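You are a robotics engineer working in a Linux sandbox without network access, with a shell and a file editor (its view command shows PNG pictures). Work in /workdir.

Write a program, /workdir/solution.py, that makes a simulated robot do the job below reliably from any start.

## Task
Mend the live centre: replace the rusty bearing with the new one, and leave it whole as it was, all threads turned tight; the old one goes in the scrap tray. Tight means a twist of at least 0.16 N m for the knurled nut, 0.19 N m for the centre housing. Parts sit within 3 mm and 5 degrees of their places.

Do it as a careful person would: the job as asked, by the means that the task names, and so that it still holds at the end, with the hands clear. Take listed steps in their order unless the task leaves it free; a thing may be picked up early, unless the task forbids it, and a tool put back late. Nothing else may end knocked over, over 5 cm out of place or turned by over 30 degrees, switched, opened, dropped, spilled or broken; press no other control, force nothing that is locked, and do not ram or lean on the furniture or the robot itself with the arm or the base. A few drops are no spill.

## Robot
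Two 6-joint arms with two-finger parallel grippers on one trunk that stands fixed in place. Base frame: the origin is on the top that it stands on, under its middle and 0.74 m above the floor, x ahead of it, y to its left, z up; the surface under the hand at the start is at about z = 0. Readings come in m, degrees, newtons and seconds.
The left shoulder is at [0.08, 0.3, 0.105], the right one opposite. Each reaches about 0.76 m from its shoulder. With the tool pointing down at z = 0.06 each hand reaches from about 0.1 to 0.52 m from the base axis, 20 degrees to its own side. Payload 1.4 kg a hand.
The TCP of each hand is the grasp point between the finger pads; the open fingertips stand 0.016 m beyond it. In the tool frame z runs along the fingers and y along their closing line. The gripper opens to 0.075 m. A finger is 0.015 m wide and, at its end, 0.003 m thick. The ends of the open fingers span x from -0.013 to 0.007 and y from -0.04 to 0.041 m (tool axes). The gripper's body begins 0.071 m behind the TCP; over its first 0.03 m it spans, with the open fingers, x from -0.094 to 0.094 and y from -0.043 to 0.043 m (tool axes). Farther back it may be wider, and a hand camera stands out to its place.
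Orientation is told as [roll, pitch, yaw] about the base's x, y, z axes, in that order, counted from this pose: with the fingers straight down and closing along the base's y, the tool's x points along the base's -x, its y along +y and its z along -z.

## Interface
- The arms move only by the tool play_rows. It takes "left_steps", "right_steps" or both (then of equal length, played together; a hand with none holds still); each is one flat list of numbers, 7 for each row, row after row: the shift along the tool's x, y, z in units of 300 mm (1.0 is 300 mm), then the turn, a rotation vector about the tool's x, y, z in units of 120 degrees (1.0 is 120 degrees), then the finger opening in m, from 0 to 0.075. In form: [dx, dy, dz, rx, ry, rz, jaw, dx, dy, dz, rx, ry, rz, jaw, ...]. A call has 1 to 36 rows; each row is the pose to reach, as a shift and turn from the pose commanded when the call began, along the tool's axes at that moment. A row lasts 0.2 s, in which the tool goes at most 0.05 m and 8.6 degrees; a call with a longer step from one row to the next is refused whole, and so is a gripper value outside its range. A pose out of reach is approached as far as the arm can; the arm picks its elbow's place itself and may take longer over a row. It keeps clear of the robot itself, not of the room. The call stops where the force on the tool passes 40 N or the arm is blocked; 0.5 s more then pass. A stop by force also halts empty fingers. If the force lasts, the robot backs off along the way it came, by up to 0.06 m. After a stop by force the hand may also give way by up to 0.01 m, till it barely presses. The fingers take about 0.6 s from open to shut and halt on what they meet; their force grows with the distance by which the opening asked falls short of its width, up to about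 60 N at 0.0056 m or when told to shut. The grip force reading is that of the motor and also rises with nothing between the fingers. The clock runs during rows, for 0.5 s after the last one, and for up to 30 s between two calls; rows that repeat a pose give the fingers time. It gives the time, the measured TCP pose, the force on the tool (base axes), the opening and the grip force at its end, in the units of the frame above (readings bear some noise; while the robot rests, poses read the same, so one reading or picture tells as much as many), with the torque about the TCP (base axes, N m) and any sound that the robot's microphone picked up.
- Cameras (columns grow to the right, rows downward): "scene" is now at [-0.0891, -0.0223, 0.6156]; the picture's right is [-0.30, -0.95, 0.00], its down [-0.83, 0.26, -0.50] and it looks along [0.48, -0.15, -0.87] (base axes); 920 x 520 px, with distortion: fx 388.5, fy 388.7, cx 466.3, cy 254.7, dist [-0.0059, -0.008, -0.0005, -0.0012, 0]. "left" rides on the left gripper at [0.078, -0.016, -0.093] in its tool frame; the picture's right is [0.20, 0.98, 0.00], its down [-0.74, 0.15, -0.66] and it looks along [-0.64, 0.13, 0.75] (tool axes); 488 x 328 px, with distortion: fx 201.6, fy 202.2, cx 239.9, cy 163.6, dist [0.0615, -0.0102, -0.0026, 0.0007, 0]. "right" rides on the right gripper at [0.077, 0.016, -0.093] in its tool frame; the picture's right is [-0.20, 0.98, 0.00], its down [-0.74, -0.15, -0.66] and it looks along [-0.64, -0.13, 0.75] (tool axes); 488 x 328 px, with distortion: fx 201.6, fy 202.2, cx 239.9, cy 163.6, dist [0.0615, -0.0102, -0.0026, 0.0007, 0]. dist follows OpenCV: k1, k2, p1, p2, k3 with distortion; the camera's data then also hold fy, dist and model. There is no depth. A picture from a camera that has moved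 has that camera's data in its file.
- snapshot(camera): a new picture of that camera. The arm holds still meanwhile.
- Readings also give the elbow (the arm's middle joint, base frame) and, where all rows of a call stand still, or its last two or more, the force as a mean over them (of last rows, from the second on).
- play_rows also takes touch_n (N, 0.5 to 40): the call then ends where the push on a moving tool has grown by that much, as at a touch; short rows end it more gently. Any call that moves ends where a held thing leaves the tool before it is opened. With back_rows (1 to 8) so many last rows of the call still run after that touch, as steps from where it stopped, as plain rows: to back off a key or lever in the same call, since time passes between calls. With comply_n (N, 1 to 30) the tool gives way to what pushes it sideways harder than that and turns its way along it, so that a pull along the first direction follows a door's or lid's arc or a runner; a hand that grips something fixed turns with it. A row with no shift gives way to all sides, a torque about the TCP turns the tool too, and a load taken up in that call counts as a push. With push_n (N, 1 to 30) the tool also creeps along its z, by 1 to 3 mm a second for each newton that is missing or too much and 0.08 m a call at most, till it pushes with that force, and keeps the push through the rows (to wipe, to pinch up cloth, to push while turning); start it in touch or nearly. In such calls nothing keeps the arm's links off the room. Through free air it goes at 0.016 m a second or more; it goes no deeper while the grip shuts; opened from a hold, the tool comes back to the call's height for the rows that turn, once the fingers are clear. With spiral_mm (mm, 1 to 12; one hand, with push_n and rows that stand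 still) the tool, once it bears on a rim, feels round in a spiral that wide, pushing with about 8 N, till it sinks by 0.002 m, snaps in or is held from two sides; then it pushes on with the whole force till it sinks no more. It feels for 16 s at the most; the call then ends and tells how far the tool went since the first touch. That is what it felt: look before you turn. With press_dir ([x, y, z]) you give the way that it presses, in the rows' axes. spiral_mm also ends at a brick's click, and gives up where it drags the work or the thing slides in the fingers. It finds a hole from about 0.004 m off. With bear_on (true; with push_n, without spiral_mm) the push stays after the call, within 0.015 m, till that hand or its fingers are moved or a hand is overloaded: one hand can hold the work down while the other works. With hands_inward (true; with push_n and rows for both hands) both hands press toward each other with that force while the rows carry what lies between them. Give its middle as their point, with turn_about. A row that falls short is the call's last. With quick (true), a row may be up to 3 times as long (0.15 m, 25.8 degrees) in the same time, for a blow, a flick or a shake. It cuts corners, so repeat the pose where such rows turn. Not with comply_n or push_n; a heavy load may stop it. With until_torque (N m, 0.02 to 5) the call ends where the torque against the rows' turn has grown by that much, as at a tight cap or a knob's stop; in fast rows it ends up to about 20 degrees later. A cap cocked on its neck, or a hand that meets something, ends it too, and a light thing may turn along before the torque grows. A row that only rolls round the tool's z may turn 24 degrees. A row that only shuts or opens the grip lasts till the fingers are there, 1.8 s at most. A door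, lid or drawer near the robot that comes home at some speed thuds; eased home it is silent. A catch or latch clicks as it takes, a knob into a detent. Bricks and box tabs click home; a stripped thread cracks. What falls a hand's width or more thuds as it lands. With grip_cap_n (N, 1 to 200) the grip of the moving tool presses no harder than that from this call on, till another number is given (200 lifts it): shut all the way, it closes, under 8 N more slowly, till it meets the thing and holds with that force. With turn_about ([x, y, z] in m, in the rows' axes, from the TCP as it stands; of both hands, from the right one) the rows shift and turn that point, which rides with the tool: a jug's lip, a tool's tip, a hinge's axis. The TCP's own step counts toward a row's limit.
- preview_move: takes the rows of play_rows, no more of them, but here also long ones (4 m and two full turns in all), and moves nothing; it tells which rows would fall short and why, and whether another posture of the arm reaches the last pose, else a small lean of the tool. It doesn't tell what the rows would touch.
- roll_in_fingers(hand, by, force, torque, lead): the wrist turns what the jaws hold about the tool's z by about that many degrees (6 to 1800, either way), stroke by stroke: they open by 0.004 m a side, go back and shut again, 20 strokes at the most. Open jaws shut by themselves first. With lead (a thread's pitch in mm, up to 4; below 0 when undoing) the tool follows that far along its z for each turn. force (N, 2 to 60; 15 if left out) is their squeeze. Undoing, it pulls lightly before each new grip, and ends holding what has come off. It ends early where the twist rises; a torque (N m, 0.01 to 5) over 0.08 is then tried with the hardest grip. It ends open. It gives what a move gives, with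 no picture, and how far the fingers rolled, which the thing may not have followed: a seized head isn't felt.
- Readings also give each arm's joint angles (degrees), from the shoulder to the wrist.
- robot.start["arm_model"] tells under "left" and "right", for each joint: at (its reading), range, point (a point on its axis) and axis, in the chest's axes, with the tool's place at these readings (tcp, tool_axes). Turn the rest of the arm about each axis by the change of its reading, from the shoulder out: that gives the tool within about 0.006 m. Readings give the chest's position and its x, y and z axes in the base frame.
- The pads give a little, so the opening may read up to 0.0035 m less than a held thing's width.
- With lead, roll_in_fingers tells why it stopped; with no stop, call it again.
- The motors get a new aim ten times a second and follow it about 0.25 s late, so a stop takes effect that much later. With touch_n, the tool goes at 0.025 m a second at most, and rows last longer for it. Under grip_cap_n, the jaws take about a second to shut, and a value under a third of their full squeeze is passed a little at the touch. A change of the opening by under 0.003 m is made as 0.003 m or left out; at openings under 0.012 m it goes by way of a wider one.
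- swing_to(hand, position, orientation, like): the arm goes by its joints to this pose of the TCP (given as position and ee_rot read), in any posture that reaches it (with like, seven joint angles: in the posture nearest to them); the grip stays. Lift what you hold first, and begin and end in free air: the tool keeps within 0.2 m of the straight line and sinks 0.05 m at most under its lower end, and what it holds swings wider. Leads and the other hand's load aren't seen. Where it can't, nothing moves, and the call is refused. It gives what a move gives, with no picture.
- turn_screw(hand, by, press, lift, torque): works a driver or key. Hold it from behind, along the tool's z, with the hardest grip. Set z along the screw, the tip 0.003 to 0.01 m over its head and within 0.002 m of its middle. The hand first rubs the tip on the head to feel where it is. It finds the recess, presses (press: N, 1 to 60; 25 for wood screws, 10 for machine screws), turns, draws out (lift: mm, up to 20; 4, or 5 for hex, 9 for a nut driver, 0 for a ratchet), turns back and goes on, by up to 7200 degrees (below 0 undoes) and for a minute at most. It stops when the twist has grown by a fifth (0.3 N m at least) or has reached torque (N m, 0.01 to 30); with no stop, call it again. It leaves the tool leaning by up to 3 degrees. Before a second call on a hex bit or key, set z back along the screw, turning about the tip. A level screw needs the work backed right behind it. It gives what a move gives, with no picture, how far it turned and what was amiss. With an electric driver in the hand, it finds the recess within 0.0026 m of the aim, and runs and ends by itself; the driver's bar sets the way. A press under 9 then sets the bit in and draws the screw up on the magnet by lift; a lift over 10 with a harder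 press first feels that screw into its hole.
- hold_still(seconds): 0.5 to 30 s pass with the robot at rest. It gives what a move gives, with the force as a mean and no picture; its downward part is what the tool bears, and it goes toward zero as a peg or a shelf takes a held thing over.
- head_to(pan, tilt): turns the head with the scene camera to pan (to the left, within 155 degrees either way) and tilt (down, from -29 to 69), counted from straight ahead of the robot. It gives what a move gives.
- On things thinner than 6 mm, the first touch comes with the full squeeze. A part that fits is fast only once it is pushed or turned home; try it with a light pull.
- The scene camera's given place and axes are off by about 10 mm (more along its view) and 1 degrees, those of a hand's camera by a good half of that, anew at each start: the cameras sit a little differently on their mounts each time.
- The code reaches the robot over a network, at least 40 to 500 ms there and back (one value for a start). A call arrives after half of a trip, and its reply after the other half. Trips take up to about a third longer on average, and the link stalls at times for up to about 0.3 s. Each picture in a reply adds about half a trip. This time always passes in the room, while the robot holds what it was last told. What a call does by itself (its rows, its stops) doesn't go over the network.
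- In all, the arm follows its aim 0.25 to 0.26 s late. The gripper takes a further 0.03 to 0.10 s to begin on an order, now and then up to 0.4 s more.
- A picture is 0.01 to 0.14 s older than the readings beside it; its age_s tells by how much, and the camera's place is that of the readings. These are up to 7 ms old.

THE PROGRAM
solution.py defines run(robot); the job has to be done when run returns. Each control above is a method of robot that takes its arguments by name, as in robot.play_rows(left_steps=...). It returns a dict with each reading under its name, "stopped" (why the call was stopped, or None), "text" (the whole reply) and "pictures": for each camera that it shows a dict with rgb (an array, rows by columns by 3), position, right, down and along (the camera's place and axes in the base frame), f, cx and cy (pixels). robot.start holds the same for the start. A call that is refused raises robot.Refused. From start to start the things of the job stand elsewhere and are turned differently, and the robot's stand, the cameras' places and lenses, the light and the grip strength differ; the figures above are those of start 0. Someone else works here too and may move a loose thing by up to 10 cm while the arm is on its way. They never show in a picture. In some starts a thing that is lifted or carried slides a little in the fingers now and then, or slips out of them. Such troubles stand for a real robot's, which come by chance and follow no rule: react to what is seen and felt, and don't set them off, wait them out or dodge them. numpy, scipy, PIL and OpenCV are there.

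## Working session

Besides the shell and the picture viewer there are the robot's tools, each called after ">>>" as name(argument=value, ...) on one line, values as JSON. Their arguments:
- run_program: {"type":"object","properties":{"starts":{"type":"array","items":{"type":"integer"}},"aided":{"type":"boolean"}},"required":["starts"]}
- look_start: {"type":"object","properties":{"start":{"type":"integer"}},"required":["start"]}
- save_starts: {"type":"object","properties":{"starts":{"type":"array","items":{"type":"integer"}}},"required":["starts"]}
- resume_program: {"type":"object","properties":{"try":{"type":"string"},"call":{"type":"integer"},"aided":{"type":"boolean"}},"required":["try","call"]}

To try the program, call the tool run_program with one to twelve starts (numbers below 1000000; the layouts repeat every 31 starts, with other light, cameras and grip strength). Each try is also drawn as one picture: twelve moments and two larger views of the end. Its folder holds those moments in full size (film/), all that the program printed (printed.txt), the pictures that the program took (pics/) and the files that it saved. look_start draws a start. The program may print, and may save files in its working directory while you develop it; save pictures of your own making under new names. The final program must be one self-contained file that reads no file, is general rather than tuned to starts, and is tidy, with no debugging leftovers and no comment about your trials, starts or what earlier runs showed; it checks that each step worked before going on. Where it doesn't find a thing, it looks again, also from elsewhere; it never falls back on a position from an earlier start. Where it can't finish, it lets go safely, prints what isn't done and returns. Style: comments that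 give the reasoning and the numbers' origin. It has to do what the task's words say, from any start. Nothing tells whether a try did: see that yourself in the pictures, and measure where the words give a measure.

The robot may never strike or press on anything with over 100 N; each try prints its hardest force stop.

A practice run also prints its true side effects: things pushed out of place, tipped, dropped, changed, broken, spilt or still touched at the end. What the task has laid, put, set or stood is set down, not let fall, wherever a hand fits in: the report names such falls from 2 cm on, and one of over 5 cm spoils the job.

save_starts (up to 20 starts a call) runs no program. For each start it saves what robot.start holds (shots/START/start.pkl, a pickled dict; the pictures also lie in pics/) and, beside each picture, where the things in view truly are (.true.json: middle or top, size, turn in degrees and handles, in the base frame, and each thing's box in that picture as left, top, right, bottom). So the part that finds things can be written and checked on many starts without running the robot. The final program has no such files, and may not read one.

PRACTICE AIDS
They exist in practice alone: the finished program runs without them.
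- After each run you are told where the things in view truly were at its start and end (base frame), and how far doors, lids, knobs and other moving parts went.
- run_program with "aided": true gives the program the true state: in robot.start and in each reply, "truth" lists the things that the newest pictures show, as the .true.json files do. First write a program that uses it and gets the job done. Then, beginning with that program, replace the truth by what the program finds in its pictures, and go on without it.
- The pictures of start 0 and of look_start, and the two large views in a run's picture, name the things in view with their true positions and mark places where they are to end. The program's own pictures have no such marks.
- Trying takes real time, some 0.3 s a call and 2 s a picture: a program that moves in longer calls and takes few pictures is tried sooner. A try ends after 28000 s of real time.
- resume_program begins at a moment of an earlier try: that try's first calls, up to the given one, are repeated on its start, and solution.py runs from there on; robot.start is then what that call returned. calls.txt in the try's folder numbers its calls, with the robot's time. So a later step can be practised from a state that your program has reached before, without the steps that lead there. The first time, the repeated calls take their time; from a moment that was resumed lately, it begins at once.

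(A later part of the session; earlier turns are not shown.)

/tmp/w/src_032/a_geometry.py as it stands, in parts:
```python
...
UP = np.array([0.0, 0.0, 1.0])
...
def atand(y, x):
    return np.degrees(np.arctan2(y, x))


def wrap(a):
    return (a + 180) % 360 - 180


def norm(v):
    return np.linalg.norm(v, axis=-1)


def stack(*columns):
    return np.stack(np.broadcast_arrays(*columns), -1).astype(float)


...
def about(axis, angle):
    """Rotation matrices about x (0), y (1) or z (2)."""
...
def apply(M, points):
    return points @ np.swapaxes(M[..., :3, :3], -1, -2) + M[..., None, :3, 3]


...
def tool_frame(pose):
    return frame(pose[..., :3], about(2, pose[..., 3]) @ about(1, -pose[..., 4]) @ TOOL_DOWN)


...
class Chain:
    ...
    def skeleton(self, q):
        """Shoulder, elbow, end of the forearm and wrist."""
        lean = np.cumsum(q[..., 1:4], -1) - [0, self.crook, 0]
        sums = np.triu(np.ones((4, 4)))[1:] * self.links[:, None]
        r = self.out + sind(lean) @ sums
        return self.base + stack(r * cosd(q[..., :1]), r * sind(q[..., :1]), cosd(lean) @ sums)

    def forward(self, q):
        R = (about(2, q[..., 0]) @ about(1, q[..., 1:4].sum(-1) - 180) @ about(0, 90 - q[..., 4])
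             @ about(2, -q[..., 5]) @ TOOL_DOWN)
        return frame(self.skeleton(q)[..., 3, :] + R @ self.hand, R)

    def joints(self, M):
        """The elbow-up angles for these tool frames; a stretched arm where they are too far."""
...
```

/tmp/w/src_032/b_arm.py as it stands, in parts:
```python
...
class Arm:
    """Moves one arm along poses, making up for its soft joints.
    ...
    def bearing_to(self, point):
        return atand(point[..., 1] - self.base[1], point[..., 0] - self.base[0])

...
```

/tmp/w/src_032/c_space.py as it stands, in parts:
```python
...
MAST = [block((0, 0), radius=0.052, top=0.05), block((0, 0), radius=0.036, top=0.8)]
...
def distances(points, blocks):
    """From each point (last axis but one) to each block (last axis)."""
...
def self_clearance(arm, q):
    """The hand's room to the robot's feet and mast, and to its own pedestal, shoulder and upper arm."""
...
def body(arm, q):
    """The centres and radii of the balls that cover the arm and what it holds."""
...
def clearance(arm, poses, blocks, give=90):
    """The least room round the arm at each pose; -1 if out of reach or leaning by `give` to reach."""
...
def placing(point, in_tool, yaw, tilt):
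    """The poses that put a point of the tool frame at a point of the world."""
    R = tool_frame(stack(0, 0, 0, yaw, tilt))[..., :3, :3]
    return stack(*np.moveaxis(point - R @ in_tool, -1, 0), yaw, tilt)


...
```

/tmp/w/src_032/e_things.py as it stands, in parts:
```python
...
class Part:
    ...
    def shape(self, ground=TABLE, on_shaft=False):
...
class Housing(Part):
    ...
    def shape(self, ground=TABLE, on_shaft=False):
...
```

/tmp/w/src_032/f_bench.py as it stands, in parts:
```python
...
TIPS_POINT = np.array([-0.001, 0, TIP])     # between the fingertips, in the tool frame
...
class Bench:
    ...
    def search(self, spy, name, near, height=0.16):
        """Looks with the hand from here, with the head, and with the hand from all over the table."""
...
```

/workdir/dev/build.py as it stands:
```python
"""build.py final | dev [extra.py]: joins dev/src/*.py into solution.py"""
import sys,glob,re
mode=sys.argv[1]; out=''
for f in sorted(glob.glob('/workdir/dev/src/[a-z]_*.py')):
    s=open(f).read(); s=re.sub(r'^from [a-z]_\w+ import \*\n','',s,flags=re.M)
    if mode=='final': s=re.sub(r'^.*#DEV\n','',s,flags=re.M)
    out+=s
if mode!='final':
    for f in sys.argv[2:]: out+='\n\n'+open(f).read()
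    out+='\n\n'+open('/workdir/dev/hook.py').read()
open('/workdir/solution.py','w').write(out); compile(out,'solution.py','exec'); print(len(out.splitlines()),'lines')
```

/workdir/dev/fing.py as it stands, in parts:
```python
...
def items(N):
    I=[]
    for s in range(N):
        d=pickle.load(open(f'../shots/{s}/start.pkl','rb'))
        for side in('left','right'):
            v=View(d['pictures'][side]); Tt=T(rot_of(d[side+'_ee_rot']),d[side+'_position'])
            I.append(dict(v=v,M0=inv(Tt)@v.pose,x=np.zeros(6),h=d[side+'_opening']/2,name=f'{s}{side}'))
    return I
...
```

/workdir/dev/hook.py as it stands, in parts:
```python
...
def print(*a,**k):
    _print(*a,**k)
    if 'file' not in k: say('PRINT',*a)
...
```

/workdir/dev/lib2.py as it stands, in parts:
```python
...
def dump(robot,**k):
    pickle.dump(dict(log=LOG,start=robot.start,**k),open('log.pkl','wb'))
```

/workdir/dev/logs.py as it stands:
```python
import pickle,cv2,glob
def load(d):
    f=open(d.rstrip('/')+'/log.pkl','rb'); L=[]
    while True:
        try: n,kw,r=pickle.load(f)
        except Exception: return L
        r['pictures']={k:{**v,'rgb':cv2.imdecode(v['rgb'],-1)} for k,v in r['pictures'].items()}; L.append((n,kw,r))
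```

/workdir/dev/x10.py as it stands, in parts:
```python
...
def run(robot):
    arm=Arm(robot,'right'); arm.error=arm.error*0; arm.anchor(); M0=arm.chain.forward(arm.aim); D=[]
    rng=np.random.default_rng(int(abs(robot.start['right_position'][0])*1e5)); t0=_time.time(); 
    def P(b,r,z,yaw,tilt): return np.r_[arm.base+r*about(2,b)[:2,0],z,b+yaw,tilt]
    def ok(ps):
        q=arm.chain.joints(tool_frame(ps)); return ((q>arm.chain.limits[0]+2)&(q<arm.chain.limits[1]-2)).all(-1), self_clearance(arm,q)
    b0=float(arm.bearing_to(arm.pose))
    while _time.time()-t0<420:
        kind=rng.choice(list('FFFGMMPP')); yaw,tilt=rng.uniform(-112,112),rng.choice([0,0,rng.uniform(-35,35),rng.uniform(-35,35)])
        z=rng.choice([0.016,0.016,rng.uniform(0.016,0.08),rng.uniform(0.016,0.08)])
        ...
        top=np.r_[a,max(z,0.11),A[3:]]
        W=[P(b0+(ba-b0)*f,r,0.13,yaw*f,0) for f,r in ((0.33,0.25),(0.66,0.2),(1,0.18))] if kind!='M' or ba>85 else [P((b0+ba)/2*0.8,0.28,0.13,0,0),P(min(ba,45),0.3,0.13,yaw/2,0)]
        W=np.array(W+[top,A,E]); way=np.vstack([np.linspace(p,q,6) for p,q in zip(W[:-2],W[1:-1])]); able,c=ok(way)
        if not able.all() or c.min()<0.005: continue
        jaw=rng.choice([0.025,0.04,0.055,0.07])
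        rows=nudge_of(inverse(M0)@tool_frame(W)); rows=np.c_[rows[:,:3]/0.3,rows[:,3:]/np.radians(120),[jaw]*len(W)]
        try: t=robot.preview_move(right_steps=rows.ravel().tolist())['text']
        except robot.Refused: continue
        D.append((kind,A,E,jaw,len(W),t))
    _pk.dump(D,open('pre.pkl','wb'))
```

```bash
cd /workdir; cat > /tmp/w/pre.py <<'EOF'
import sys,builtins,pickle,collections,glob,re; sys.path[:0]=['/workdir/dev','/workdir/dev/src']
builtins.say=lambda *a:None
from g_job import *
np.set_printoptions(precision=1,suppress=True,linewidth=200)
class R: start=pickle.load(open('/workdir/shots/4/start.pkl','rb'))
arm=Arm(R,'right'); arm.error=arm.error*0
B=[];K=[];J=[];DIR=[];SH=[];cnt=collections.Counter()
for f in glob.glob('/workdir/runs/035*/pre.pkl'):
    for kind,A,E,jaw,n,t in pickle.load(open(f,'rb')):
        m=re.search(r'\(row (\d+): ([^;]*); short by ([\d.]+) m and ([\d.]+)',t)
        if not m: cnt['pass']+=1; continue
        if int(m[1])!=n or 'body' not in m[2]: cnt[(int(m[1])==n,m[2])]+=1; continue
        d=(A-E)/norm((A-E)[:3]); B.append(E+d*float(m[3])); K.append(kind); J.append(jaw); DIR.append(d); SH.append((float(m[3]),norm((A-E)[:3])))
B,K,J,DIR,SH=map(np.array,(B,K,J,DIR,SH)); Q=arm.chain.joints(tool_frame(B))
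if __name__=='__main__':
    print(cnt,collections.Counter(K)); c=self_clearance(arm,Q)*1000
    for k in 'FGMP':
        for j in (0.025,0.04,0.055,0.07):
            s=(K==k)&(J==j); print(k,j,s.sum(),np.percentile(c[s],[0,5,25,50,75,95,100]))
    s=K=='F'; print(sorted(collections.Counter(np.round(SH[s,0]*1000)).items())[:60])
EOF
python3 /tmp/w/pre.py
```

```text
Counter({(False, 'joint 6 at its end (1 is at the shoulder)'): 90, 'pass': 16, (False, "the arm would meet the robot's body"): 9, (True, 'joint 4 at its end (1 is at the shoulder)'): 2, (False, 'joint 4, 6 at its end (1 is at the shoulder)'): 1}) Counter({np.str_('F'): 878, np.str_('G'): 401, np.str_('M'): 330, np.str_('P'): 309})
F 0.025 239 [-12.4  -6.9  -0.8   4.3  11.5  18.   24.2]
F 0.04 203 [-11.8  -8.7  -0.9   5.7  12.6  19.2  22.6]
F 0.055 218 [-16.8  -7.4  -0.9   5.6  12.6  19.4  23.7]
F 0.07 218 [-13.   -8.2  -0.3   7.3  13.2  19.9  23.7]
G 0.025 76 [-12.   -9.7  -1.5   3.5   6.7  11.   14.1]
G 0.04 91 [-11.3  -7.7  -0.5   4.8   7.4  12.6  16. ]
G 0.055 133 [-12.5  -9.6  -0.9   3.9   8.1  11.   21.7]
G 0.07 101 [-13.1  -6.    1.9   5.4   9.2  13.   22.7]
M 0.025 69 [-31.8 -27.  -18.  -11.8   5.4  10.   21.1]
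M 0.04 76 [-27.  -26.9 -18.   -2.9   5.7  10.8  14.4]
M 0.055 100 [-36.  -27.  -18.   -8.8   4.7   9.2  26.8]
M 0.07 85 [-29.2 -27.  -18.   -9.6   5.1   9.1  22. ]
P 0.025 70 [-5.4 -4.6 -0.7  2.8  5.9  8.8 22. ]
P 0.04 82 [-5.3 -4.5 -0.8  2.   4.5  8.6 18.4]
P 0.055 76 [-10.9  -5.4  -1.8   1.9   4.8  10.4  18.9]
P 0.07 81 [-9.  -4.   0.3  2.2  4.8 10.4 17.3]
[(np.float64(5.0), 1), (np.float64(6.0), 1), (np.float64(7.0), 2), (np.float64(8.0), 4), (np.float64(9.0), 2), (np.float64(10.0), 1), (np.float64(11.0), 8), (np.float64(12.0), 2), (np.float64(13.0), 2), (np.float64(14.0), 5), (np.float64(15.0), 2), (np.float64(16.0), 2), (np.float64(17.0), 2), (np.float64(18.0), 4), (np.float64(19.0), 5), (np.float64(20.0), 2), (np.float64(22.0), 4), (np.float64(23.0), 4), (np.float64(24.0), 8), (np.float64(25.0), 2), (np.float64(26.0), 6), (np.float64(27.0), 1), (np.float64(28.0), 6), (np.float64(29.0), 6), (np.float64(30.0), 2), (np.float64(31.0), 6), (np.float64(32.0), 4), (np.float64(33.0), 6), (np.float64(34.0), 6), (np.float64(35.0), 2), (np.float64(36.0), 8), (np.float64(37.0), 4), (np.float64(38.0), 4), (np.float64(39.0), 6), (np.float64(40.0), 4), (np.float64(41.0), 11), (np.float64(42.0), 10), (np.float64(43.0), 5), (np.float64(44.0), 5), (np.float64(45.0), 5), (np.float64(46.0), 3), (np.float64(47.0), 11), (np.float64(48.0), 5), (np.float64(49.0), 4), (np.float64(50.0), 17), (np.float64(51.0), 2), (np.float64(52.0), 6), (np.float64(53.0), 12), (np.float64(54.0), 16), (np.float64(55.0), 7), (np.float64(56.0), 14), (np.float64(57.0), 16), (np.float64(58.0), 11), (np.float64(59.0), 11), (np.float64(60.0), 14), (np.float64(61.0), 7), (np.float64(62.0), 5), (np.float64(63.0), 9), (np.float64(64.0), 18), (np.float64(65.0), 11)]
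```

```bash
cd /workdir; sed -i 's/arm.anchor(); M0=/arm.anchor(); OPEN=0.03 if robot.start["truth"][0]["centre"][1]<0 else 0.05; arm.play(np.array([arm.aim]*2),OPEN); M0=/; s/D.append((kind,A,E,jaw,/D.append((kind,A,E,OPEN,/; s/t0<420/t0<330/; s/\*1e5))/*1e5)+1)/' dev/x10.py; python3 dev/build.py dev dev/x10.py; python3 -c "
import pickle,sys; sys.path.insert(0,'dev')
from logs import load
for s in (4,9): print(load(f'runs/035_start{s}')[0][2]['truth'][0])"
```

```text
1929 lines
{'name': 'new bearing', 'centre': [0.029, -0.181, 0.006], 'size': [0.035, 0.035, 0.011], 'yaw': 107.0, 'tilt': 0, 'foot_top_z': [0.0, 0.011]}
{'name': 'new bearing', 'centre': [0.135, 0.129, 0.006], 'size': [0.035, 0.035, 0.011], 'yaw': 16.0, 'tilt': 0, 'foot_top_z': [0.0, 0.011]}
```

>>> run_program(starts=[4,9], aided=true)

```text
start 4: the program ran to its end; ended at 184 s after 684 calls; force stops 0; side effects: none; picture: runs/036_start4/film.png
truly, at the start (base frame, m): new bearing middle [0.029, -0.181, 0.006], turned 107.0 degrees; centre housing middle [0.212, -0.156, 0.124], turned -45.0 degrees; scrap top [0.453, -0.382, 0.004], turned -43.0 degrees; scrap tray middle [0.453, -0.382, 0.013], turned -43.0 degrees; leaflet middle [0.449, -0.003, 0.133], turned -39.0 degrees
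truly, at the end (base frame, m): new bearing middle [0.029, -0.181, 0.006], turned 107.0 degrees; centre housing middle [0.212, -0.156, 0.124], turned -45.0 degrees; scrap top [0.453, -0.382, 0.004], turned -43.0 degrees; scrap tray middle [0.453, -0.382, 0.013], turned -43.0 degrees; leaflet middle [0.449, -0.003, 0.133], turned -39.0 degrees

start 9: the program ran to its end; ended at 229 s after 565 calls; force stops 0; side effects: none; picture: runs/036_start9/film.png
truly, at the start (base frame, m): new bearing middle [0.135, 0.129, 0.006], turned 16.0 degrees; centre housing middle [0.19, -0.06, 0.124], turned -90.0 degrees; scrap tray middle [0.2, -0.39, 0.013], turned -88.0 degrees; leaflet middle [0.419, -0.011, 0.133], turned -94.0 degrees
truly, at the end (base frame, m): new bearing middle [0.135, 0.129, 0.006], turned 16.0 degrees; centre housing middle [0.19, -0.06, 0.124], turned -90.0 degrees; scrap tray middle [0.2, -0.39, 0.013], turned -88.0 degrees; leaflet middle [0.419, -0.011, 0.133], turned -94.0 degrees
```

```bash
cd /workdir; cat > /tmp/w/pre.py <<'EOF'
import sys,builtins,pickle,collections,glob,re; sys.path[:0]=['/workdir/dev','/workdir/dev/src']
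builtins.say=lambda *a:None
from g_job import *
np.set_printoptions(precision=1,suppress=True,linewidth=200)
class R: start=pickle.load(open('/workdir/shots/4/start.pkl','rb'))
arm=Arm(R,'right'); arm.error=arm.error*0
B=[];K=[];J=[];DIR=[];SH=[];cnt=collections.Counter()
for f in glob.glob('/workdir/runs/03[56]*/pre.pkl'):
    for kind,A,E,jaw,n,t in pickle.load(open(f,'rb')):
        m=re.search(r'\(row (\d+): ([^;]*); short by ([\d.]+) m and ([\d.]+)',t)
        if not m: cnt['pass']+=1; continue
        if int(m[1])!=n or 'body' not in m[2]: cnt[(int(m[1])==n,m[2])]+=1; continue
        d=(A-E)/norm((A-E)[:3]); B.append(E+d*float(m[3])); K.append(kind); J.append(0.075 if '035_' in f else jaw); DIR.append(d); SH.append((float(m[3]),norm((A-E)[:3])))
B,K,J,DIR,SH=map(np.array,(B,K,J,DIR,SH)); Q=arm.chain.joints(tool_frame(B))
if __name__=='__main__':
    c=self_clearance(arm,Q)*1000
    for k in 'FGMP':
        for j in (0.03,0.05,0.075):
            s=(K==k)&(J==j); print(k,j,s.sum(),np.percentile(c[s],[0,5,25,50,75,95,100]))
EOF
python3 /tmp/w/pre.py; python3 -c "import torch" ; python3 -c "import jax"; python3 -c "import matplotlib; print('mpl')"
```

```text
F 0.03 295 [-21.3 -12.5  -7.8  -4.9  -0.5   5.6  12. ]
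F 0.05 255 [-13.6  -9.4  -4.9  -1.    4.5  10.1  16.1]
F 0.075 878 [-16.8  -8.1  -0.8   5.5  12.6  19.3  24.2]
G 0.03 142 [-20.6 -19.2 -11.6  -7.   -2.9   5.3  12. ]
G 0.05 119 [-13.6 -10.8  -6.1  -3.   -0.7   4.9  12.3]
G 0.075 401 [-13.1  -8.8  -0.3   4.3   7.9  12.   22.7]
M 0.03 121 [-36.  -36.  -26.  -18.   -7.4   2.6  18.7]
M 0.05 91 [-36.  -32.8 -20.  -14.1  -1.2   4.5  18.2]
M 0.075 330 [-36.  -27.  -18.   -7.6   5.2  10.   26.8]
P 0.03 92 [-23.7 -21.5 -15.3  -8.2  -2.6   2.9  11.5]
P 0.05 71 [-11.8 -11.4  -6.6  -2.4   1.1   5.8  13.9]
P 0.075 309 [-10.9  -4.8  -0.8   2.1   5.   10.1  22. ]Traceback (most recent call last):
  File "<string>", line 1, in <module>
    import torch
ModuleNotFoundError: No module named 'torch'
Traceback (most recent call last):
  File "<string>", line 1, in <module>
    import jax
ModuleNotFoundError: No module named 'jax'
Traceback (most recent call last):
  File "<string>", line 1, in <module>
    import matplotlib; print('mpl')
    ^^^^^^^^^^^^^^^^^
ModuleNotFoundError: No module named 'matplotlib'
```

```bash
cd /workdir; cat > /tmp/w/fitb.py <<'EOF'
import sys; sys.path.insert(0,'/tmp/w')
from pre import *
chain=arm.chain; T=chain.forward(Q); bones=chain.skeleton(Q); N=len(Q)
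R1=about(2,Q[:,0]); up=bones[:,1]-bones[:,0]; up/=norm(up)[:,None]; side=R1[:,:,1]; R2=np.stack([np.cross(side,up),side,up],-1)
def sbox(p,half,rad=0):
    d=np.abs(p)-half; return norm(np.maximum(d,0))+np.minimum(d.max(-1),0)-rad
def obst(P,o):
    b=np.r_[arm.base,0]; L1=(P-bones[:,:1])@R1; L2=(P-bones[:,:1])@R2
    return np.stack([sbox(P-b-[o[0],0,-0.1],[o[1],o[2],o[3]+0.1]),
      sbox(P-[0,0,-0.1],[o[4],o[4],o[5]+0.1],o[6]), sbox(P-[0,0,0.3],[o[7],o[7],0.6],o[8]),
      sbox(L1-[o[9],0,o[10]],[o[11],o[12],o[13]],o[14]), sbox(L2-[0,0,0.13],[o[15],o[16],0.13],o[17])],-1)
def pts(F,S):
    f=np.concatenate([(F[None,:,:3]+np.outer(J/2,[0,1,0])[:,None])*[1,s,1] for s in (1,-1)]+[np.broadcast_to(S[:,:3],(N,len(S),3))],1)
    return apply(T,f), np.r_[F[:,3],F[:,3],S[:,3]]
def D(F,S,o):
    P,r=pts(F,S); return obst(P,o)-r[:,None]
def fit(F,S,o,sched=((0.003,8),(0.0015,12),(0.0007,15),(0.0003,15)),free=None):
    nf=len(F); 
    for tau,it in sched:
        for _ in range(it):
            d=D(F,S,o); m=d.min((1,2)); w=np.exp(-(d-m[:,None,None])/tau); w/=w.sum((1,2),keepdims=True); res=(w*d).sum((1,2))
            JF=np.zeros((N,nf,4)); JS=np.zeros((N,len(S),4))
            for a in range(4):
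                e=np.eye(4)[a]*1e-5; g=((D(F+e,S+e,o)-d)*w).sum(2)/1e-5; JF[:,:,a]=g[:,:nf]+g[:,nf:2*nf]; JS[:,:,a]=g[:,2*nf:]
            P,r=pts(F,S); JO=np.stack([((obst(P,o+np.eye(len(o))[k]*1e-5)-r[:,None]-d)*w).sum((1,2))/1e-5*(1 if free is None else free[k]) for k in range(len(o))],1)
            Jm=np.c_[JF.reshape(N,-1),JS.reshape(N,-1),JO]; W=1/(1+(res/0.003)**2)*np.where(res>0,1.5,1)
            st=-np.linalg.solve(Jm.T*W@Jm+1.0*np.eye(Jm.shape[1]),Jm.T@(W*res)); st=st.clip(-0.004,0.004)
            F=F+st[:nf*4].reshape(-1,4); S=S+st[nf*4:-len(o)].reshape(-1,4); o=o+st[-len(o):]; F[:,3]=F[:,3].clip(0.001); S[:,3]=S[:,3].clip(0.001); o[1:9]=o[1:9].clip(0); o[11:]=o[11:].clip(0)
    return F,S,o
def report(F,S,o):
    d=D(F,S,o); m=d.min((1,2))*1000; k=d.min(2).argmin(1); nf=len(F); c=np.bincount(k,minlength=2*nf+len(S))
    for kind in 'FGMP': print(kind,np.percentile(m[K==kind],[0,1,5,25,50,75,95,99,100]))
    print(np.c_[F*1000,c[:nf],c[nf:2*nf]]); print(np.c_[S*1000,c[2*nf:]]); print(o*1000,np.bincount(d.min(1).argmin(1)))
if __name__=='__main__':
    F=np.array([(0.003,0.004,0.012,.006),(-0.012,0.004,0.012,.006),(-0.01,0.012,-0.005,.012),(-0.036,0.012,-0.02,.012),(0,0.02,-0.03,.012),(-0.008,0.02,-0.052,.015),(-0.072,0.015,-0.05,.015),(-0.06,0.02,-0.03,.012)])
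    S=np.array([(x,y,z,0.015) for x in (-0.08,0.0) for y in (-0.025,0.025) for z in (-0.07,-0.1)]+[(-0.044,0,-0.125,0.032),(-0.044,0,-0.17,0.036),(0.086,0.016,-0.103,0.018),(0.08,0,-0.09,0.01),(0.08,0.03,-0.09,0.01)])
    o=np.array([0,0.035,0.1,0.058, 0.01,0.02,0.035, 0.005,0.025, -0.02,0,0.02,0.02,0.02,0.02, 0.01,0.01,0.02])
    F,S,o=fit(F,S,o); report(F,S,o); pickle.dump((F,S,o),open('/tmp/w/fitb.pkl','wb'))
EOF
time python3 /tmp/w/fitb.py
```

```text
F [-14.6  -9.6  -7.6  -3.6  -1.6  -0.2   2.3   4.4  10.4]
G [-22.2  -8.7  -6.3  -2.9  -1.2   0.1   1.7   3.1   4.5]
M [-29.  -26.9 -21.7 -11.9  -6.3  -2.6   0.7   5.7  24.5]
P [-14.2  -9.8  -7.   -3.6  -2.1  -0.5   1.2   2.5   5.6]
[[ 16.3   7.3  -1.1   1.  207.  240. ]
 [ -5.4  13.6  -1.6   1.   55.   44. ]
 [ -0.2  18.3 -14.7   1.   97.  101. ]
 [-31.2  24.3 -24.4   1.  131.   56. ]
 [ 16.1  22.5 -39.4   1.  245.  266. ]
 [  7.8  32.1 -59.2   1.  261.  248. ]
 [-83.9  26.8 -70.4  12.5  68.   29. ]
 [-31.4  33.3 -60.7   2.   97.   42. ]]
[[-122.6  -23.3  -64.5    1.    33. ]
 [ -82.5  -19.5  -91.6    1.     9. ]
 [-100.7   27.2  -77.8    9.7   43. ]
 [-106.    54.2 -101.4   15.    41. ]
 [  21.6  -16.1  -57.7    1.    48. ]
 [  -4.9  -38.8  -77.4   12.4   21. ]
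 [  13.6   16.2  -65.7    1.     3. ]
 [  32.6   32.2  -93.9    1.    22. ]
 [ -43.   -15.3 -125.2   13.5    0. ]
 [ -43.4   -8.4 -171.5    9.7    0. ]
 [ 106.9   23.2 -142.6   10.6  463. ]
 [  81.5    5.  -114.5    4.1  104. ]
 [  90.    26.3 -106.6    6.4  130. ]]
[  1.9  31.8 102.5  74.7   0.   33.9  51.5  20.    0.  -30.7  -8.6   9.3   0.    4.8  63.7   4.   20.3  30.8] [1181  155  387  837  544]
real	0m42.035s
user	0m46.299s
sys	0m1.067s
```

```bash
cd /workdir; cat > /tmp/w/sl.py <<'EOF'
import sys; sys.path.insert(0,'/tmp/w')
from pre import *
rel=B[:,:2]-arm.base
print('front face, tilt 0, z 16')
for j in (0.075,0.03):
  s=(K=='G')&(B[:,4]==0)&(B[:,2]<0.0161)&(J==j)&(np.abs(rel[:,1])>0.04)&(np.abs(rel[:,1])<0.09)
  print(j,[(int(wrap(y)),int(x*1000),int(yy*1000)) for y,x,yy in sorted(zip(wrap(B[s,3]),rel[s,0],rel[s,1]))])
print('end face')
for j in (0.075,0.05,0.03):
  s=(K=='F')&(B[:,4]==0)&(B[:,2]<0.0161)&(J==j)&(np.abs(rel[:,0])<0.03)
  sg=np.sign(rel[s,1]); print(j,[(int(y),int(x*1000),int(yy*1000)) for y,x,yy in sorted(zip(wrap(B[s,3]-90*sg),rel[s,1],rel[s,0]))])
print('end face by z')
s=(K=='F')&(B[:,4]==0)&(B[:,2]>0.0161)&(J==0.075)&(np.abs(rel[:,0])<0.03); sg=np.sign(rel[s,1])
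print([(int(z*1000),int(y),int(abs(x)*1000)) for z,y,x in sorted(zip(B[s,2],wrap(B[s,3]-90*sg),rel[s,1]))])
print('mast')
s=(K=='M')&(B[:,4]==0)&(B[:,2]<0.0161)&(J==0.075); a=atand(B[s,1],B[s,0])
print([(int(y),int(r*1000),int(b)) for y,r,b in sorted(zip(wrap(B[s,3]-a),norm(B[s,:2]),a))])
EOF
python3 /tmp/w/sl.py
```

```text
front face, tilt 0, z 16
0.075 [(-136, 124, -80), (-130, 133, -42), (-125, 118, -74), (-124, 129, -41), (-116, 112, -66), (-110, 107, -71), (-92, 110, -54), (-88, 100, -89), (-84, 99, -60), (-70, 120, 55), (-69, 99, -56), (-66, 90, -76), (-57, 99, -77), (-46, 96, 87), (-45, 114, -59), (-44, 110, 65), (-41, 111, 46), (-35, 103, 65), (-30, 93, 84), (-28, 91, 86), (-26, 96, 66), (-21, 93, 65), (-21, 91, 48), (-18, 90, 57), (-18, 85, 80), (-15, 86, 63), (-12, 82, 69), (-5, 75, 47), (-1, 71, 63), (8, 107, -73), (14, 113, 69), (31, 95, -77), (36, 98, -75), (40, 88, -89), (61, 132, 89), (64, 127, 65), (64, 119, -46), (77, 122, -59), (97, 102, 71), (104, 108, 62), (108, 101, 88), (117, 113, 75), (119, 113, 74), (130, 133, 44)]
0.03 [(-150, 109, -86), (-77, 80, -51), (-59, 79, 87), (-38, 95, 41), (-35, 71, 85), (-30, 88, 49), (-24, 70, 84), (10, 55, -86), (12, 55, 72), (68, 86, -81), (71, 120, 88), (86, 93, 57), (100, 90, 48), (113, 81, 75), (130, 106, 66)]
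end face
0.075 [(-88, -168, -6), (-86, -162, 27), (-86, -168, -8), (-85, -167, 6), (-84, 164, 23), (-83, -168, -8), (-79, 169, 9), (-76, -166, -5), (-76, -159, -15), (-75, -165, -5), (-73, -151, -26), (-72, 164, 8), (-71, -167, 11), (-71, -167, 5), (-71, -165, 13), (-71, -155, -18), (-71, -169, 15), (-70, 154, 20), (-70, -167, 6), (-68, 138, 28), (-68, -166, 11), (-68, -166, 25), (-67, -165, 26), (-67, 138, 26), (-65, 162, 5), (-64, -160, -1), (-62, -156, -8), (-62, -157, -3), (-62, 140, 21), (-59, 158, 3), (-59, 146, 13), (-55, 92, 27), (-54, -160, 16), (-54, 111, 28), (-53, 127, 22), (-48, 137, 9), (-47, -157, 28), (-45, 109, 22), (-45, -137, -4), (-44, -151, 11), (-44, 106, 22), (-43, -149, 12), (-43, -144, 6), (-41, -153, 29), (-41, -151, 19), (-39, 113, 26), (-37, -137, 5), (-37, -116, -25), (-36, 130, 4), (-35, 139, -7), (-34, -136, 8), (-34, -129, 0), (-32, -137, 14), (-30, -117, -12), (-27, 129, -3), (-27, -135, -29), (-24, -126, 6), (-23, -120, 0), (-23, -136, -21), (-22, -123, -1), (-21, -129, 14), (-18, -136, -6), (-16, -152, -23), (-14, -129, 12), (-9, -124, 25), (-6, -136, 20), (-2, -152, 17), (-1, -141, 28), (0, -142, 28), (7, -168, 18), (8, -163, 24), (13, -164, -12), (13, -166, 4), (15, -162, -20), (16, -164, -4), (16, -162, -24), (20, -161, -18), (22, -154, -23), (25, -139, -29), (26, -139, -28), (27, -163, 15), (28, -146, -19), (28, -164, 14), (30, -156, -4), (32, -144, -12), (37, -139, -9), (42, -152, -25), (43, -153, -21), (43, -140, 12), (45, -153, -18), (47, -136, 6), (50, -155, -10), (51, -139, 6), (53, -148, 2), (57, -124, 23), (60, -148, 13), (63, -152, 12), (65, -164, -7), (66, -139, 23), (67, -145, 21), (68, -149, 19), (69, -150, 20), (74, -168, -19), (79, -169, 2), (85, -164, 20), (86, -167, 17), (97, -168, 6), (101, -170, -14), (101, -165, 28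), (101, -167, 17)]
0.05 [(-102, 155, 13), (-99, 159, -19), (-87, -154, -9), (-71, 151, 14), (-70, 139, 29), (-59, 131, 22), (-41, 125, 13), (-39, -118, -19), (-37, 130, 2), (-31, -136, 15), (-29, -136, 19), (-23, -128, 9), (0, -163, 10), (24, -162, -5), (28, -151, -15), (36, -144, -25), (49, -135, 22), (57, -149, -2), (73, -153, 8), (75, -156, 2), (79, -144, 27), (98, -157, 3), (100, -161, -20), (112, -152, 26)]
0.03 [(-95, 145, 22), (-89, -145, -2), (-89, -144, 15), (-85, 147, -13), (-82, 140, 28), (-61, 137, 19), (-58, -141, -2), (-52, -135, -10), (-51, -142, 15), (-49, -142, 22), (-49, -135, -6), (-48, 115, 29), (-43, 141, -7), (-37, -126, -8), (-25, -138, -29), (-22, -128, 11), (-15, -156, -26), (-14, -141, -4), (-3, -155, 11), (-2, -137, 29), (23, -164, 11), (36, -145, -1), (40, -147, 12), (47, -144, 29), (52, -140, 1), (63, -122, 28), (66, -139, 13), (71, -147, -3), (75, -140, 19), (78, -143, 16), (79, -136, 28), (88, -142, 23), (93, -145, -28), (93, -146, 16), (97, -145, -7)]
end face by z
[(17, 53, 128), (17, 0, 155), (18, -78, 167), (18, -79, 162), (18, -8, 154), (18, 7, 164), (18, 82, 169), (19, 108, 163), (20, -34, 112), (21, 33, 154), (22, -71, 161), (22, -59, 159), (23, -25, 137), (24, -33, 143), (25, 97, 164), (25, 98, 161), (25, 68, 158), (26, 89, 165), (27, 56, 136), (28, -61, 153), (28, 48, 138), (29, -69, 160), (30, 10, 158), (31, 72, 160), (32, 44, 147), (32, 35, 152), (32, -86, 160), (32, 68, 141), (33, 70, 160), (34, -27, 114), (34, 46, 152), (35, 61, 154), (35, 27, 157), (37, 49, 148), (37, 33, 152), (38, -18, 132), (39, 82, 159), (39, -72, 154), (39, -71, 159), (40, -66, 159), (40, 57, 155), (42, 45, 136), (43, 62, 155), (43, -16, 134), (43, -94, 162), (44, 39, 149), (44, 40, 141), (45, -59, 122), (45, 0, 149), (45, -91, 159), (46, -62, 155), (46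, 110, 153), (47, 73, 155), (47, -79, 154), (47, -24, 112), (49, -72, 153), (50, 4, 154), (50, -73, 144), (51, -14, 143), (51, -60, 150), (52, 108, 160), (52, 33, 140), (52, -15, 112), (53, 2, 155), (53, -32, 139), (54, -60, 145), (54, 76, 155), (57, 97, 156), (57, -32, 96), (59, 83, 153), (61, 9, 144), (63, -62, 153), (63, 25, 143), (64, 69, 155), (64, 39, 129), (65, -99, 156), (65, -40, 131), (66, -81, 151), (66, -7, 136), (66, -71, 147), (67, 44, 127), (67, -51, 88), (68, -35, 96), (68, 121, 148), (69, -66, 135), (70, -53, 90), (70, -25, 107), (71, -38, 133), (71, 39, 143), (72, -87, 149), (72, -70, 149), (72, 13, 139), (74, -82, 121), (74, 21, 131), (75, 47, 114), (76, -19, 102), (76, 70, 122), (76, -12, 103), (77, 95, 123), (77, 34, 104), (78, -58, 116), (78, 81, 121), (79, 51, 101)]
mast
[(-179, 128, -55), (-175, 126, -49), (-167, 129, -34), (-161, 135, -41), (-156, 139, -34), (-135, 138, -45), (-22, 67, 8), (-14, 69, 15), (-11, 67, -8), (-2, 105, 18), (-2, 103, 13), (5, 114, -16), (6, 113, -23), (14, 112, -17), (15, 112, 5), (16, 114, -38), (17, 109, 5), (18, 109, 12), (30, 92, 15), (31, 93, -13), (32, 85, -1), (38, 78, 18), (42, 82, -32), (49, 90, -14), (55, 95, -27), (60, 100, -4), (60, 98, 14), (60, 98, -51), (61, 99, -26), (68, 103, 10), (70, 105, -3), (71, 105, -35), (71, 105, -43), (74, 108, 19), (76, 106, -37), (79, 107, -38), (82, 107, -54), (83, 107, -2), (85, 109, 4), (95, 108, -15), (97, 108, 0), (98, 110, -7), (101, 111, -43), (101, 111, -53), (109, 114, -22), (113, 117, -38), (115, 119, -35), (116, 122, -16), (119, 121, 1), (121, 125, -31), (126, 126, -9), (132, 132, 14), (135, 138, -23), (137, 142, -22), (138, 141, -34), (144, 145, -26), (145, 145, -122), (145, 146, -122), (145, 144, 0), (147, 144, -122), (158, 138, -23), (160, 137, 4), (162, 133, -146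), (162, 134, 13), (162, 134, -143), (166, 130, -33), (171, 128, -42)]
```

```bash
cd /workdir; cat > /tmp/w/fitb2.py <<'EOF'
import sys; sys.path.insert(0,'/tmp/w')
from fitb import *
seed=int(sys.argv[1]); rng=np.random.default_rng(seed)
F=np.array([(5,3,14,7),(-8,2,14,7),(5,7,-8,7),(-25,4,-5,7),(-43,4,-25,7),(5,14,-28,7),(5,22,-45,7),(6,28,-60,7),(-25,18,-40,9),(-70,18,-55,9)])/1000
S=np.array([(-85,28,-75,10),(-85,-28,-75,10),(-85,28,-100,10),(-85,-28,-100,10),(0,30,-80,10),(0,-30,-80,10),(95,0,-100,10),(95,32,-100,10),(90,0,-125,10),(90,32,-125,10),(70,16,-90,10),(-44,0,-150,30)])/1000
F[:,:3]+=rng.normal(size=(len(F),3))*0.002*seed; S[:,:3]+=rng.normal(size=(len(S),3))*0.003*seed
o=np.array([0,0.035,0.1,0.053, 0.0,0.02,0.045, 0.02,0.005, -0.02,0,0.03,0.02,0.03,0.01, 0.02,0.025,0.005])
free=np.ones(18); free[:4]=0
F,S,o=fit(F,S,o,((0.0015,14),(0.0007,15)),free); F,S,o=fit(F,S,o,((0.0007,12),(0.0003,25))); report(F,S,o); pickle.dump((F,S,o),open(f'/tmp/w/fitb{seed}.pkl','wb'))
EOF
export OMP_NUM_THREADS=1; (python3 /tmp/w/fitb2.py 0 > /tmp/w/f0.txt &  python3 /tmp/w/fitb2.py 1 > /tmp/w/f1.txt; wait); cat /tmp/w/f0.txt /tmp/w/f1.txt
```

```text
F [-13.3 -10.   -7.4  -4.3  -2.1  -0.7   1.6   3.7   8.2]
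G [-14.7 -10.8  -6.9  -3.4  -1.6  -0.1   1.8   3.6   6.1]
M [-34.4 -32.  -24.5 -17.4 -10.6  -3.7   0.2   2.3  17.5]
P [-14.3 -10.7  -7.1  -3.9  -2.3  -1.    0.7   2.2   6. ]
[[ 13.4   8.2   6.3   1.  145.  140. ]
 [ -5.1  13.7   7.8   1.   63.   69. ]
 [ 16.9   7.2 -15.4   1.   75.  172. ]
 [-30.1  17.5 -14.6   1.   47.   21. ]
 [-47.4  25.2 -34.3   1.   45.   18. ]
 [  2.9  22.7 -20.2   1.  182.  161. ]
 [ 11.5  29.3 -48.9   1.  257.  253. ]
 [ -0.2  24.2 -64.6   9.5 133.  117. ]
 [-26.2  29.8 -51.5   2.4  95.   33. ]
 [-72.7  20.7 -67.5  18.3  91.   39. ]]
[[-115.2   58.5  -86.9   14.2   66. ]
 [-109.5  -22.   -61.7    7.4   45. ]
 [ -91.9   41.6 -103.4    4.     7. ]
 [ -98.   -26.8  -94.4    1.9    4. ]
 [  -2.1   31.1  -78.     1.     2. ]
 [  -6.9  -31.7  -73.6   19.    30. ]
 [ 102.6    4.7 -111.     1.   154. ]
 [ 119.9   26.6 -133.4    6.   459. ]
 [  75.8   -5.1 -102.9    1.    62. ]
 [  80.    36.9 -102.4    1.    74. ]
 [  74.3   27.6  -73.8    3.1   45. ]
 [ -38.2  -11.  -150.5   10.4    0. ]]
[  1.1  33.2 103.3  65.2   2.7  36.8  45.6  24.6   0.  -29.5  -7.4  20.5   0.5   0.   52.5   0.   26.9  27.3] [1131  125  417  787  644]
F [-12.5  -9.5  -7.4  -4.5  -2.6  -0.9   1.    3.3   7. ]
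G [-19.1 -12.2  -7.8  -4.4  -2.8  -1.1   0.7   3.3   7. ]
M [-42.7 -38.6 -30.4 -20.7 -13.   -5.5  -0.9   1.    7.7]
P [-11.8 -10.4  -8.9  -6.   -4.5  -2.7  -0.7   0.8   4.5]
[[ 18.8   3.9   5.3   1.  133.  194. ]
 [ -2.8  16.7   7.    1.   50.   38. ]
 [  4.8  20.6  -4.4   1.  112.  121. ]
 [-31.3  20.2  -2.    1.   53.   31. ]
 [-49.7   7.6 -21.    1.    3.    4. ]
 [ 17.8  21.7 -33.2   1.  191.  236. ]
 [  9.   32.  -50.5   1.  182.  154. ]
 [  0.4  26.5 -68.8  11.8 207.  151. ]
 [-28.4  30.6 -42.    1.  132.   64. ]
 [-87.1  28.8 -72.   21.6 138.   42. ]]
[[ -81.6   41.5  -75.6    1.     4. ]
 [-103.6  -19.8  -57.9    1.7   24. ]
 [-136.4   22.1 -120.5    1.    44. ]
 [-103.3  -37.1  -95.8    1.9    5. ]
 [  -7.9   23.2  -78.2    1.     3. ]
 [  -5.1  -34.4  -75.5   19.5   40. ]
 [ 106.8   14.7 -139.7    7.3  288. ]
 [ 103.3   40.  -129.7    1.   242. ]
 [  82.5   -3.6 -114.3    1.6  140. ]
 [  89.1   35.8 -123.2    1.     8. ]
 [  75.1   32.2  -96.     3.9   69. ]
 [ -40.    -9.9 -152.     7.8    1. ]]
[  2.3  30.4 101.1  66.4   3.3  43.9  40.5  26.5   0.  -30.8  -2.7  19.2   5.6   0.   46.9   0.    3.5  42.5] [1150   97  445   19 1393]
```

```bash
cd /workdir; cat > /tmp/w/basin.py <<'EOF'
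import sys; sys.path.insert(0,'/tmp/w')
import fitb
from fitb import *
def clear(poses,jaw,k):
    F,S,o=pickle.load(open(f'/tmp/w/fitb{k}.pkl','rb'))
    q=chain.joints(tool_frame(poses)); fitb.T=chain.forward(q); b=fitb.bones=chain.skeleton(q); fitb.N=len(q); fitb.J=np.full(len(q),jaw)
    R1=fitb.R1=about(2,q[:,0]); up=b[:,1]-b[:,0]; up/=norm(up)[:,None]; side=R1[:,:,1]; fitb.R2=np.stack([np.cross(side,up),side,up],-1)
    d=D(F,S,o)[:,:,[0,3,4]].min((1,2)); able=((q>chain.limits[0]+2)&(q<chain.limits[1]-2)).all(-1)
    phys=clearance(arm,poses,MAST)
    c,r=body(arm,q); mast=(distances(c,MAST).min(-1)-r).min(-1)
    return np.where(able,np.minimum(d,mast),-0.099),self_clearance(arm,q)
for spot in [(0.029,-0.181,0),(0.019,-0.16,0),(0.013,-0.254,0)][:int(sys.argv[1])]:
    print(spot); yaws=np.arange(-110,111,10); print('     ',yaws)
    for tilt in (-30,-20,-10,0,10,20,30):
        v=[]
        for z in (0,0.015,0.03):
            P=placing(np.array(spot)+z*UP,TIPS_POINT,arm.bearing_to(np.array(spot))+yaws,tilt+0*yaws); a,old=clear(P,0.053,0); b,_=clear(P,0.053,1); v.append([(a+b)/2,old])
        v=np.min(v,0); print(f'{tilt:4d} ',' '.join(f'{x*1000:4.0f}' for x in v[0])); print('  old',' '.join(f'{x*1000:4.0f}' for x in v[1]))
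EOF
python3 /tmp/w/basin.py 2
```

```text
(0.029, -0.181, 0)
      [-110 -100  -90  -80  -70  -60  -50  -40  -30  -20  -10    0   10   20   30   40   50   60   70   80   90  100  110]
 -30   -29  -24  -24  -23  -18  -14  -11   -7  -12  -39  -40  -40  -31   -4    8    5    5   -1   -7  -12  -13  -14  -20
  old  -20  -20  -20  -19   -9   -3    1    5    4   -6  -18  -17   -4    6   12    8    5    1   -4   -6   -6  -11  -15
 -20   -30  -26  -21  -23  -21  -16  -13  -10  -16  -38  -40  -40  -30   -8   -5   -5    2   -4   -9  -14  -14  -15  -23
  old  -20  -20  -19  -16  -14   -7    0    5    9   14    8    5    1    1    2    6    4   -0   -4   -6   -9  -14  -16
 -10   -29  -27  -20  -22  -24  -18  -16  -12  -11  -22  -28  -26  -19  -19  -20  -10    0   -6  -12  -15  -16  -20  -24
  old  -20  -20  -20  -14  -12  -11   -5    1    8   -1  -12  -20  -24  -22  -16   -7    3   -1   -5   -8  -13  -15  -15
   0   -25  -27  -21  -19  -23  -22  -19  -17  -13   -8  -18  -32  -34  -33  -25  -12   -3  -10  -16  -18  -18  -24  -22
  old  -20  -20  -20  -15  -12  -10  -10   -7   -1  -13  -29  -42  -49  -42  -29  -13    0   -4   -8  -12  -15  -15  -15
  10   -21  -27  -22  -18  -20  -25  -22  -21  -19  -17  -32  -42  -39  -43  -31  -15   -6  -13  -21  -20  -23  -24  -19
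  old  -19  -19  -19  -19  -15  -11  -10  -10   -9  -16  -34  -52  -63  -47  -29  -11   -7  -10  -12  -15  -15  -15  -19
  20   -99  -23  -23  -18  -19  -24  -24  -24  -24  -19  -37  -46  -44  -46  -28  -10  -11  -19  -24  -24  -25  -22  -99
  old  -15  -15  -15  -15  -15  -15  -12  -12  -12  -13  -29  -43  -47  -37  -22  -11  -12  -12  -15  -15  -15  -15  -15
  30   -99  -99  -99  -20  -19  -21  -26  -25  -27  -20  -34  -48  -43  -38  -21  -13  -17  -24  -25  -24  -99  -99  -99
  old  -14  -15  -15  -15  -16  -16  -16  -16  -16  -18  -21  -30  -33  -27  -18  -16  -16  -16  -16  -16  -16  -16  -14
(0.019, -0.16, 0)
      [-110 -100  -90  -80  -70  -60  -50  -40  -30  -20  -10    0   10   20   30   40   50   60   70   80   90  100  110]
 -30   -22  -14   -7   -4    3    7    1  -11  -28  -40  -40  -40  -24  -11   -0   15   15    9    5    6    4   -4   -8
  old  -20  -13   -5    4   13   16    1  -11  -18  -31  -36  -33  -19  -11   -0   15   21   16   12    9    6    0   -5
 -20   -20  -13   -7   -5   -1    4    3  -15  -37  -40  -40  -40  -27   -7    2   13   12    7    4    4   -0   -6   -5
  old  -16  -13   -8   -0    7   16    3   -6  -10  -10  -15  -11  -10   -7    2   16   20   16   12    9    3   -4  -12
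 -10   -17  -12   -7   -6   -5   -1   -6  -22  -36  -40  -40  -40  -26  -10   -2    6   10    4    3   -1   -5   -6   -3
  old  -17  -11   -8   -4    2    8    9    2    1    5    7   -0   -4   -3    2   10   19   15    8    2   -5  -10  -12
   0   -13  -10   -6   -7   -5   -5   -4  -11  -17  -20  -20  -18  -21  -21  -14    4    6    1   -2   -5   -8   -4   -1
  old  -14  -10   -9   -7   -3    1    7   13   16    0  -14  -25  -29  -25  -14    0   11    5   -1   -7  -10  -10   -9
  10   -10   -7   -4   -5   -8   -5   -8   -5   -0   -5  -21  -38  -37  -33  -18   -1    3   -3   -8   -7   -7   -4   -2
  old  -13   -9  -10   -9   -8   -6   -2    3    8   -8  -27  -44  -50  -39  -21   -2   -0   -5   -9   -9   -9   -7  -13
  20   -99   -6   -3   -2   -7   -9   -9  -11   -8  -10  -28  -44  -50  -38  -21   -2   -2  -10  -11  -10   -8   -2  -99
  old  -11   -9   -6  -11  -12  -12  -10   -7   -3  -11  -31  -51  -60  -42  -21   -4  -10  -12  -12  -11   -8  -12  -13
  30   -99  -99   -3   -2   -4   -9  -14  -16  -16  -13  -35  -45  -47  -40  -20   -4   -8  -16  -16  -15   -6  -99  -99
  old   -9   -9   -8   -6  -13  -16  -16  -16  -14  -18  -29  -45  -50  -37  -18  -14  -16  -16  -16  -13  -10   -8   -6
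```

```bash
cd /workdir; cat > /tmp/w/fitc.py <<'EOF'
import sys; sys.path.insert(0,'/tmp/w')
from pre import *
from scipy.optimize import least_squares
s=K!='M'; Q,J,K=Q[s],J[s],K[s]
chain=arm.chain; T=chain.forward(Q); bones=chain.skeleton(Q); N=len(Q)
def sbox(p,half):
    d=np.abs(p)-half; return norm(np.maximum(d,0))+np.minimum(d.max(-1),0)
upper=bones[:,1:2]-bones[:,:1]
def obst(P,o):
    off=P-bones[:,:1]; along=np.clip((off*upper).sum(-1,keepdims=True)/chain.links[0]**2,0,1)
    return np.stack([sbox(P-np.r_[arm.base,-0.1],[0.035,0.1,o[0]+0.1])-o[1], norm(P-np.r_[arm.base,o[2]])-o[3], norm(off-along*upper)-o[4]],-1)
def pts(F,S): return apply(T,np.concatenate([(F[None]+np.outer(J/2,[0,1,0])[:,None])*[1,s,1] for s in (1,-1)]+[np.broadcast_to(S,(N,len(S),3))],1))
def fit(F,S,o,sched):
    nf=len(F)
    for tau,it in sched:
        for _ in range(it):
            P=pts(F,S); d=obst(P,o); m=d.min((1,2)); w=np.exp(-(d-m[:,None,None])/tau); w/=w.sum((1,2),keepdims=True); res=(w*d).sum((1,2))
            G=np.stack([((obst(pts(F+e,S+e),o)-d)*w).sum(2)/1e-5 for e in np.eye(3)*1e-5],-1)
            JO=np.stack([((obst(P,o+e)-d)*w).sum((1,2))/1e-5 for e in np.eye(len(o))*1e-5],1)
            Jm=np.c_[(G[:,:nf]+G[:,nf:2*nf]).reshape(N,-1),G[:,2*nf:].reshape(N,-1),JO]; W=1/(1+(res/0.006)**2)*np.where(res>0,2,1)
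            st=-np.linalg.solve(Jm.T*W@Jm+2.0*np.eye(Jm.shape[1]),Jm.T@(W*res)).clip(-0.003,0.003)
            F=F+st[:nf*3].reshape(-1,3); S=S+st[nf*3:-len(o)].reshape(-1,3); o=o+st[-len(o):]
    return F,S,o
best=None; rng=np.random.default_rng(int(sys.argv[1]))
for k in range(5):
    F=np.array([(8,5,10),(-8,8,10),(-33,14,-12),(6,16,-18),(8,25,-45),(2,28,-68),(-35,26,-48),(-80,30,-65)])/1000
    S=np.array([(-100,25,-75),(-100,-25,-75),(100,0,-110),(105,30,-125),(75,32,-85)])/1000
    F,S,o=fit(F+rng.normal(size=F.shape)*0.003,S+rng.normal(size=S.shape)*0.005,np.array([0.055,0.006,0.095,0.07,0.04]),((0.001,20),(0.0004,25)))
    d=obst(pts(F,S),o); m=d.min((1,2))*1000; cost=np.mean(np.log1p((m/6)**2)*np.where(m>0,2,1)); print(cost)
    if best is None or cost<best[0]: best=cost,F,S,o,d,m
cost,F,S,o,d,m=best
for kind in 'FGP': print(kind,np.percentile(m[K==kind],[0,1,5,25,50,75,95,99,100]))
c=np.bincount(d.min(2).argmin(1),minlength=d.shape[1]); nf=len(F); print(np.c_[F*1000,c[:nf]+c[nf:2*nf]]); print(np.c_[S*1000,c[2*nf:]]); print(o*1000,np.bincount(d.min(1).argmin(1)))
EOF
export OMP_NUM_THREADS=1; (python3 /tmp/w/fitc.py 0 > /tmp/w/f0.txt &  python3 /tmp/w/fitc.py 1 > /tmp/w/f1.txt; wait); cat /tmp/w/f0.txt /tmp/w/f1.txt
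```

```text
0.21097568785891904
0.247765170209409
0.23713237399973297
0.2408135576974776
0.2491658839088541
F [-10.2  -8.3  -5.6  -2.2  -0.4   1.    3.9   6.   11.8]
G [-11.4  -7.2  -4.7  -2.   -0.5   0.5   2.7   5.4   7.5]
P [-12.6  -8.7  -6.4  -3.1  -1.2   0.3   2.4   3.3   5.6]
[[ 15.4   5.1  -2.9 377. ]
 [ -1.9  16.5  -5.2 200. ]
 [-29.   22.9 -27.8 130. ]
 [ 10.   20.5 -32.3 348. ]
 [ 10.7  30.7 -60.1 534. ]
 [  4.2  32.9 -67.4 138. ]
 [-30.2  35.6 -60.6 162. ]
 [-88.5  39.2 -60.5  30. ]]
[[ -95.5   25.5  -78.7    0. ]
 [-104.6  -27.3  -73.9    0. ]
 [ 111.    12.3 -138.3  229. ]
 [  95.9   39.7 -122.2  265. ]
 [  87.5    1.8 -112.9  149. ]]
[ 75.4   1.1 100.8  63.1  44.3] [1170  509  883]
0.21059559580078302
0.21071802067676224
0.21005637400142813
0.21068959226572903
0.2110240449555181
F [-11.2  -8.2  -5.9  -2.2  -0.3   1.    4.    5.9  10.7]
G [-9.9 -6.6 -4.7 -2.  -0.7  0.5  2.8  5.   8. ]
P [-12.8  -8.7  -5.6  -2.9  -1.1   0.4   2.4   3.5   5.6]
[[ 15.5   6.1  -4.4 410. ]
 [ -3.7  15.1  -3.2 175. ]
 [-29.7  22.5 -27.6 124. ]
 [  9.5  20.6 -32.1 341. ]
 [  9.9  30.7 -59.7 562. ]
 [ -6.6  33.4 -62.3 149. ]
 [-32.1  34.6 -60.  125. ]
 [-88.8  39.1 -60.   28. ]]
[[-100.6   28.3  -68.9    0. ]
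 [ -98.1  -29.4  -82.6    0. ]
 [ 111.1   12.4 -139.4  230. ]
 [  95.1   39.7 -120.6  264. ]
 [  86.1    0.9 -111.3  154. ]]
[74.8  1.2 97.4 63.2 44.5] [1168  419  975]
```

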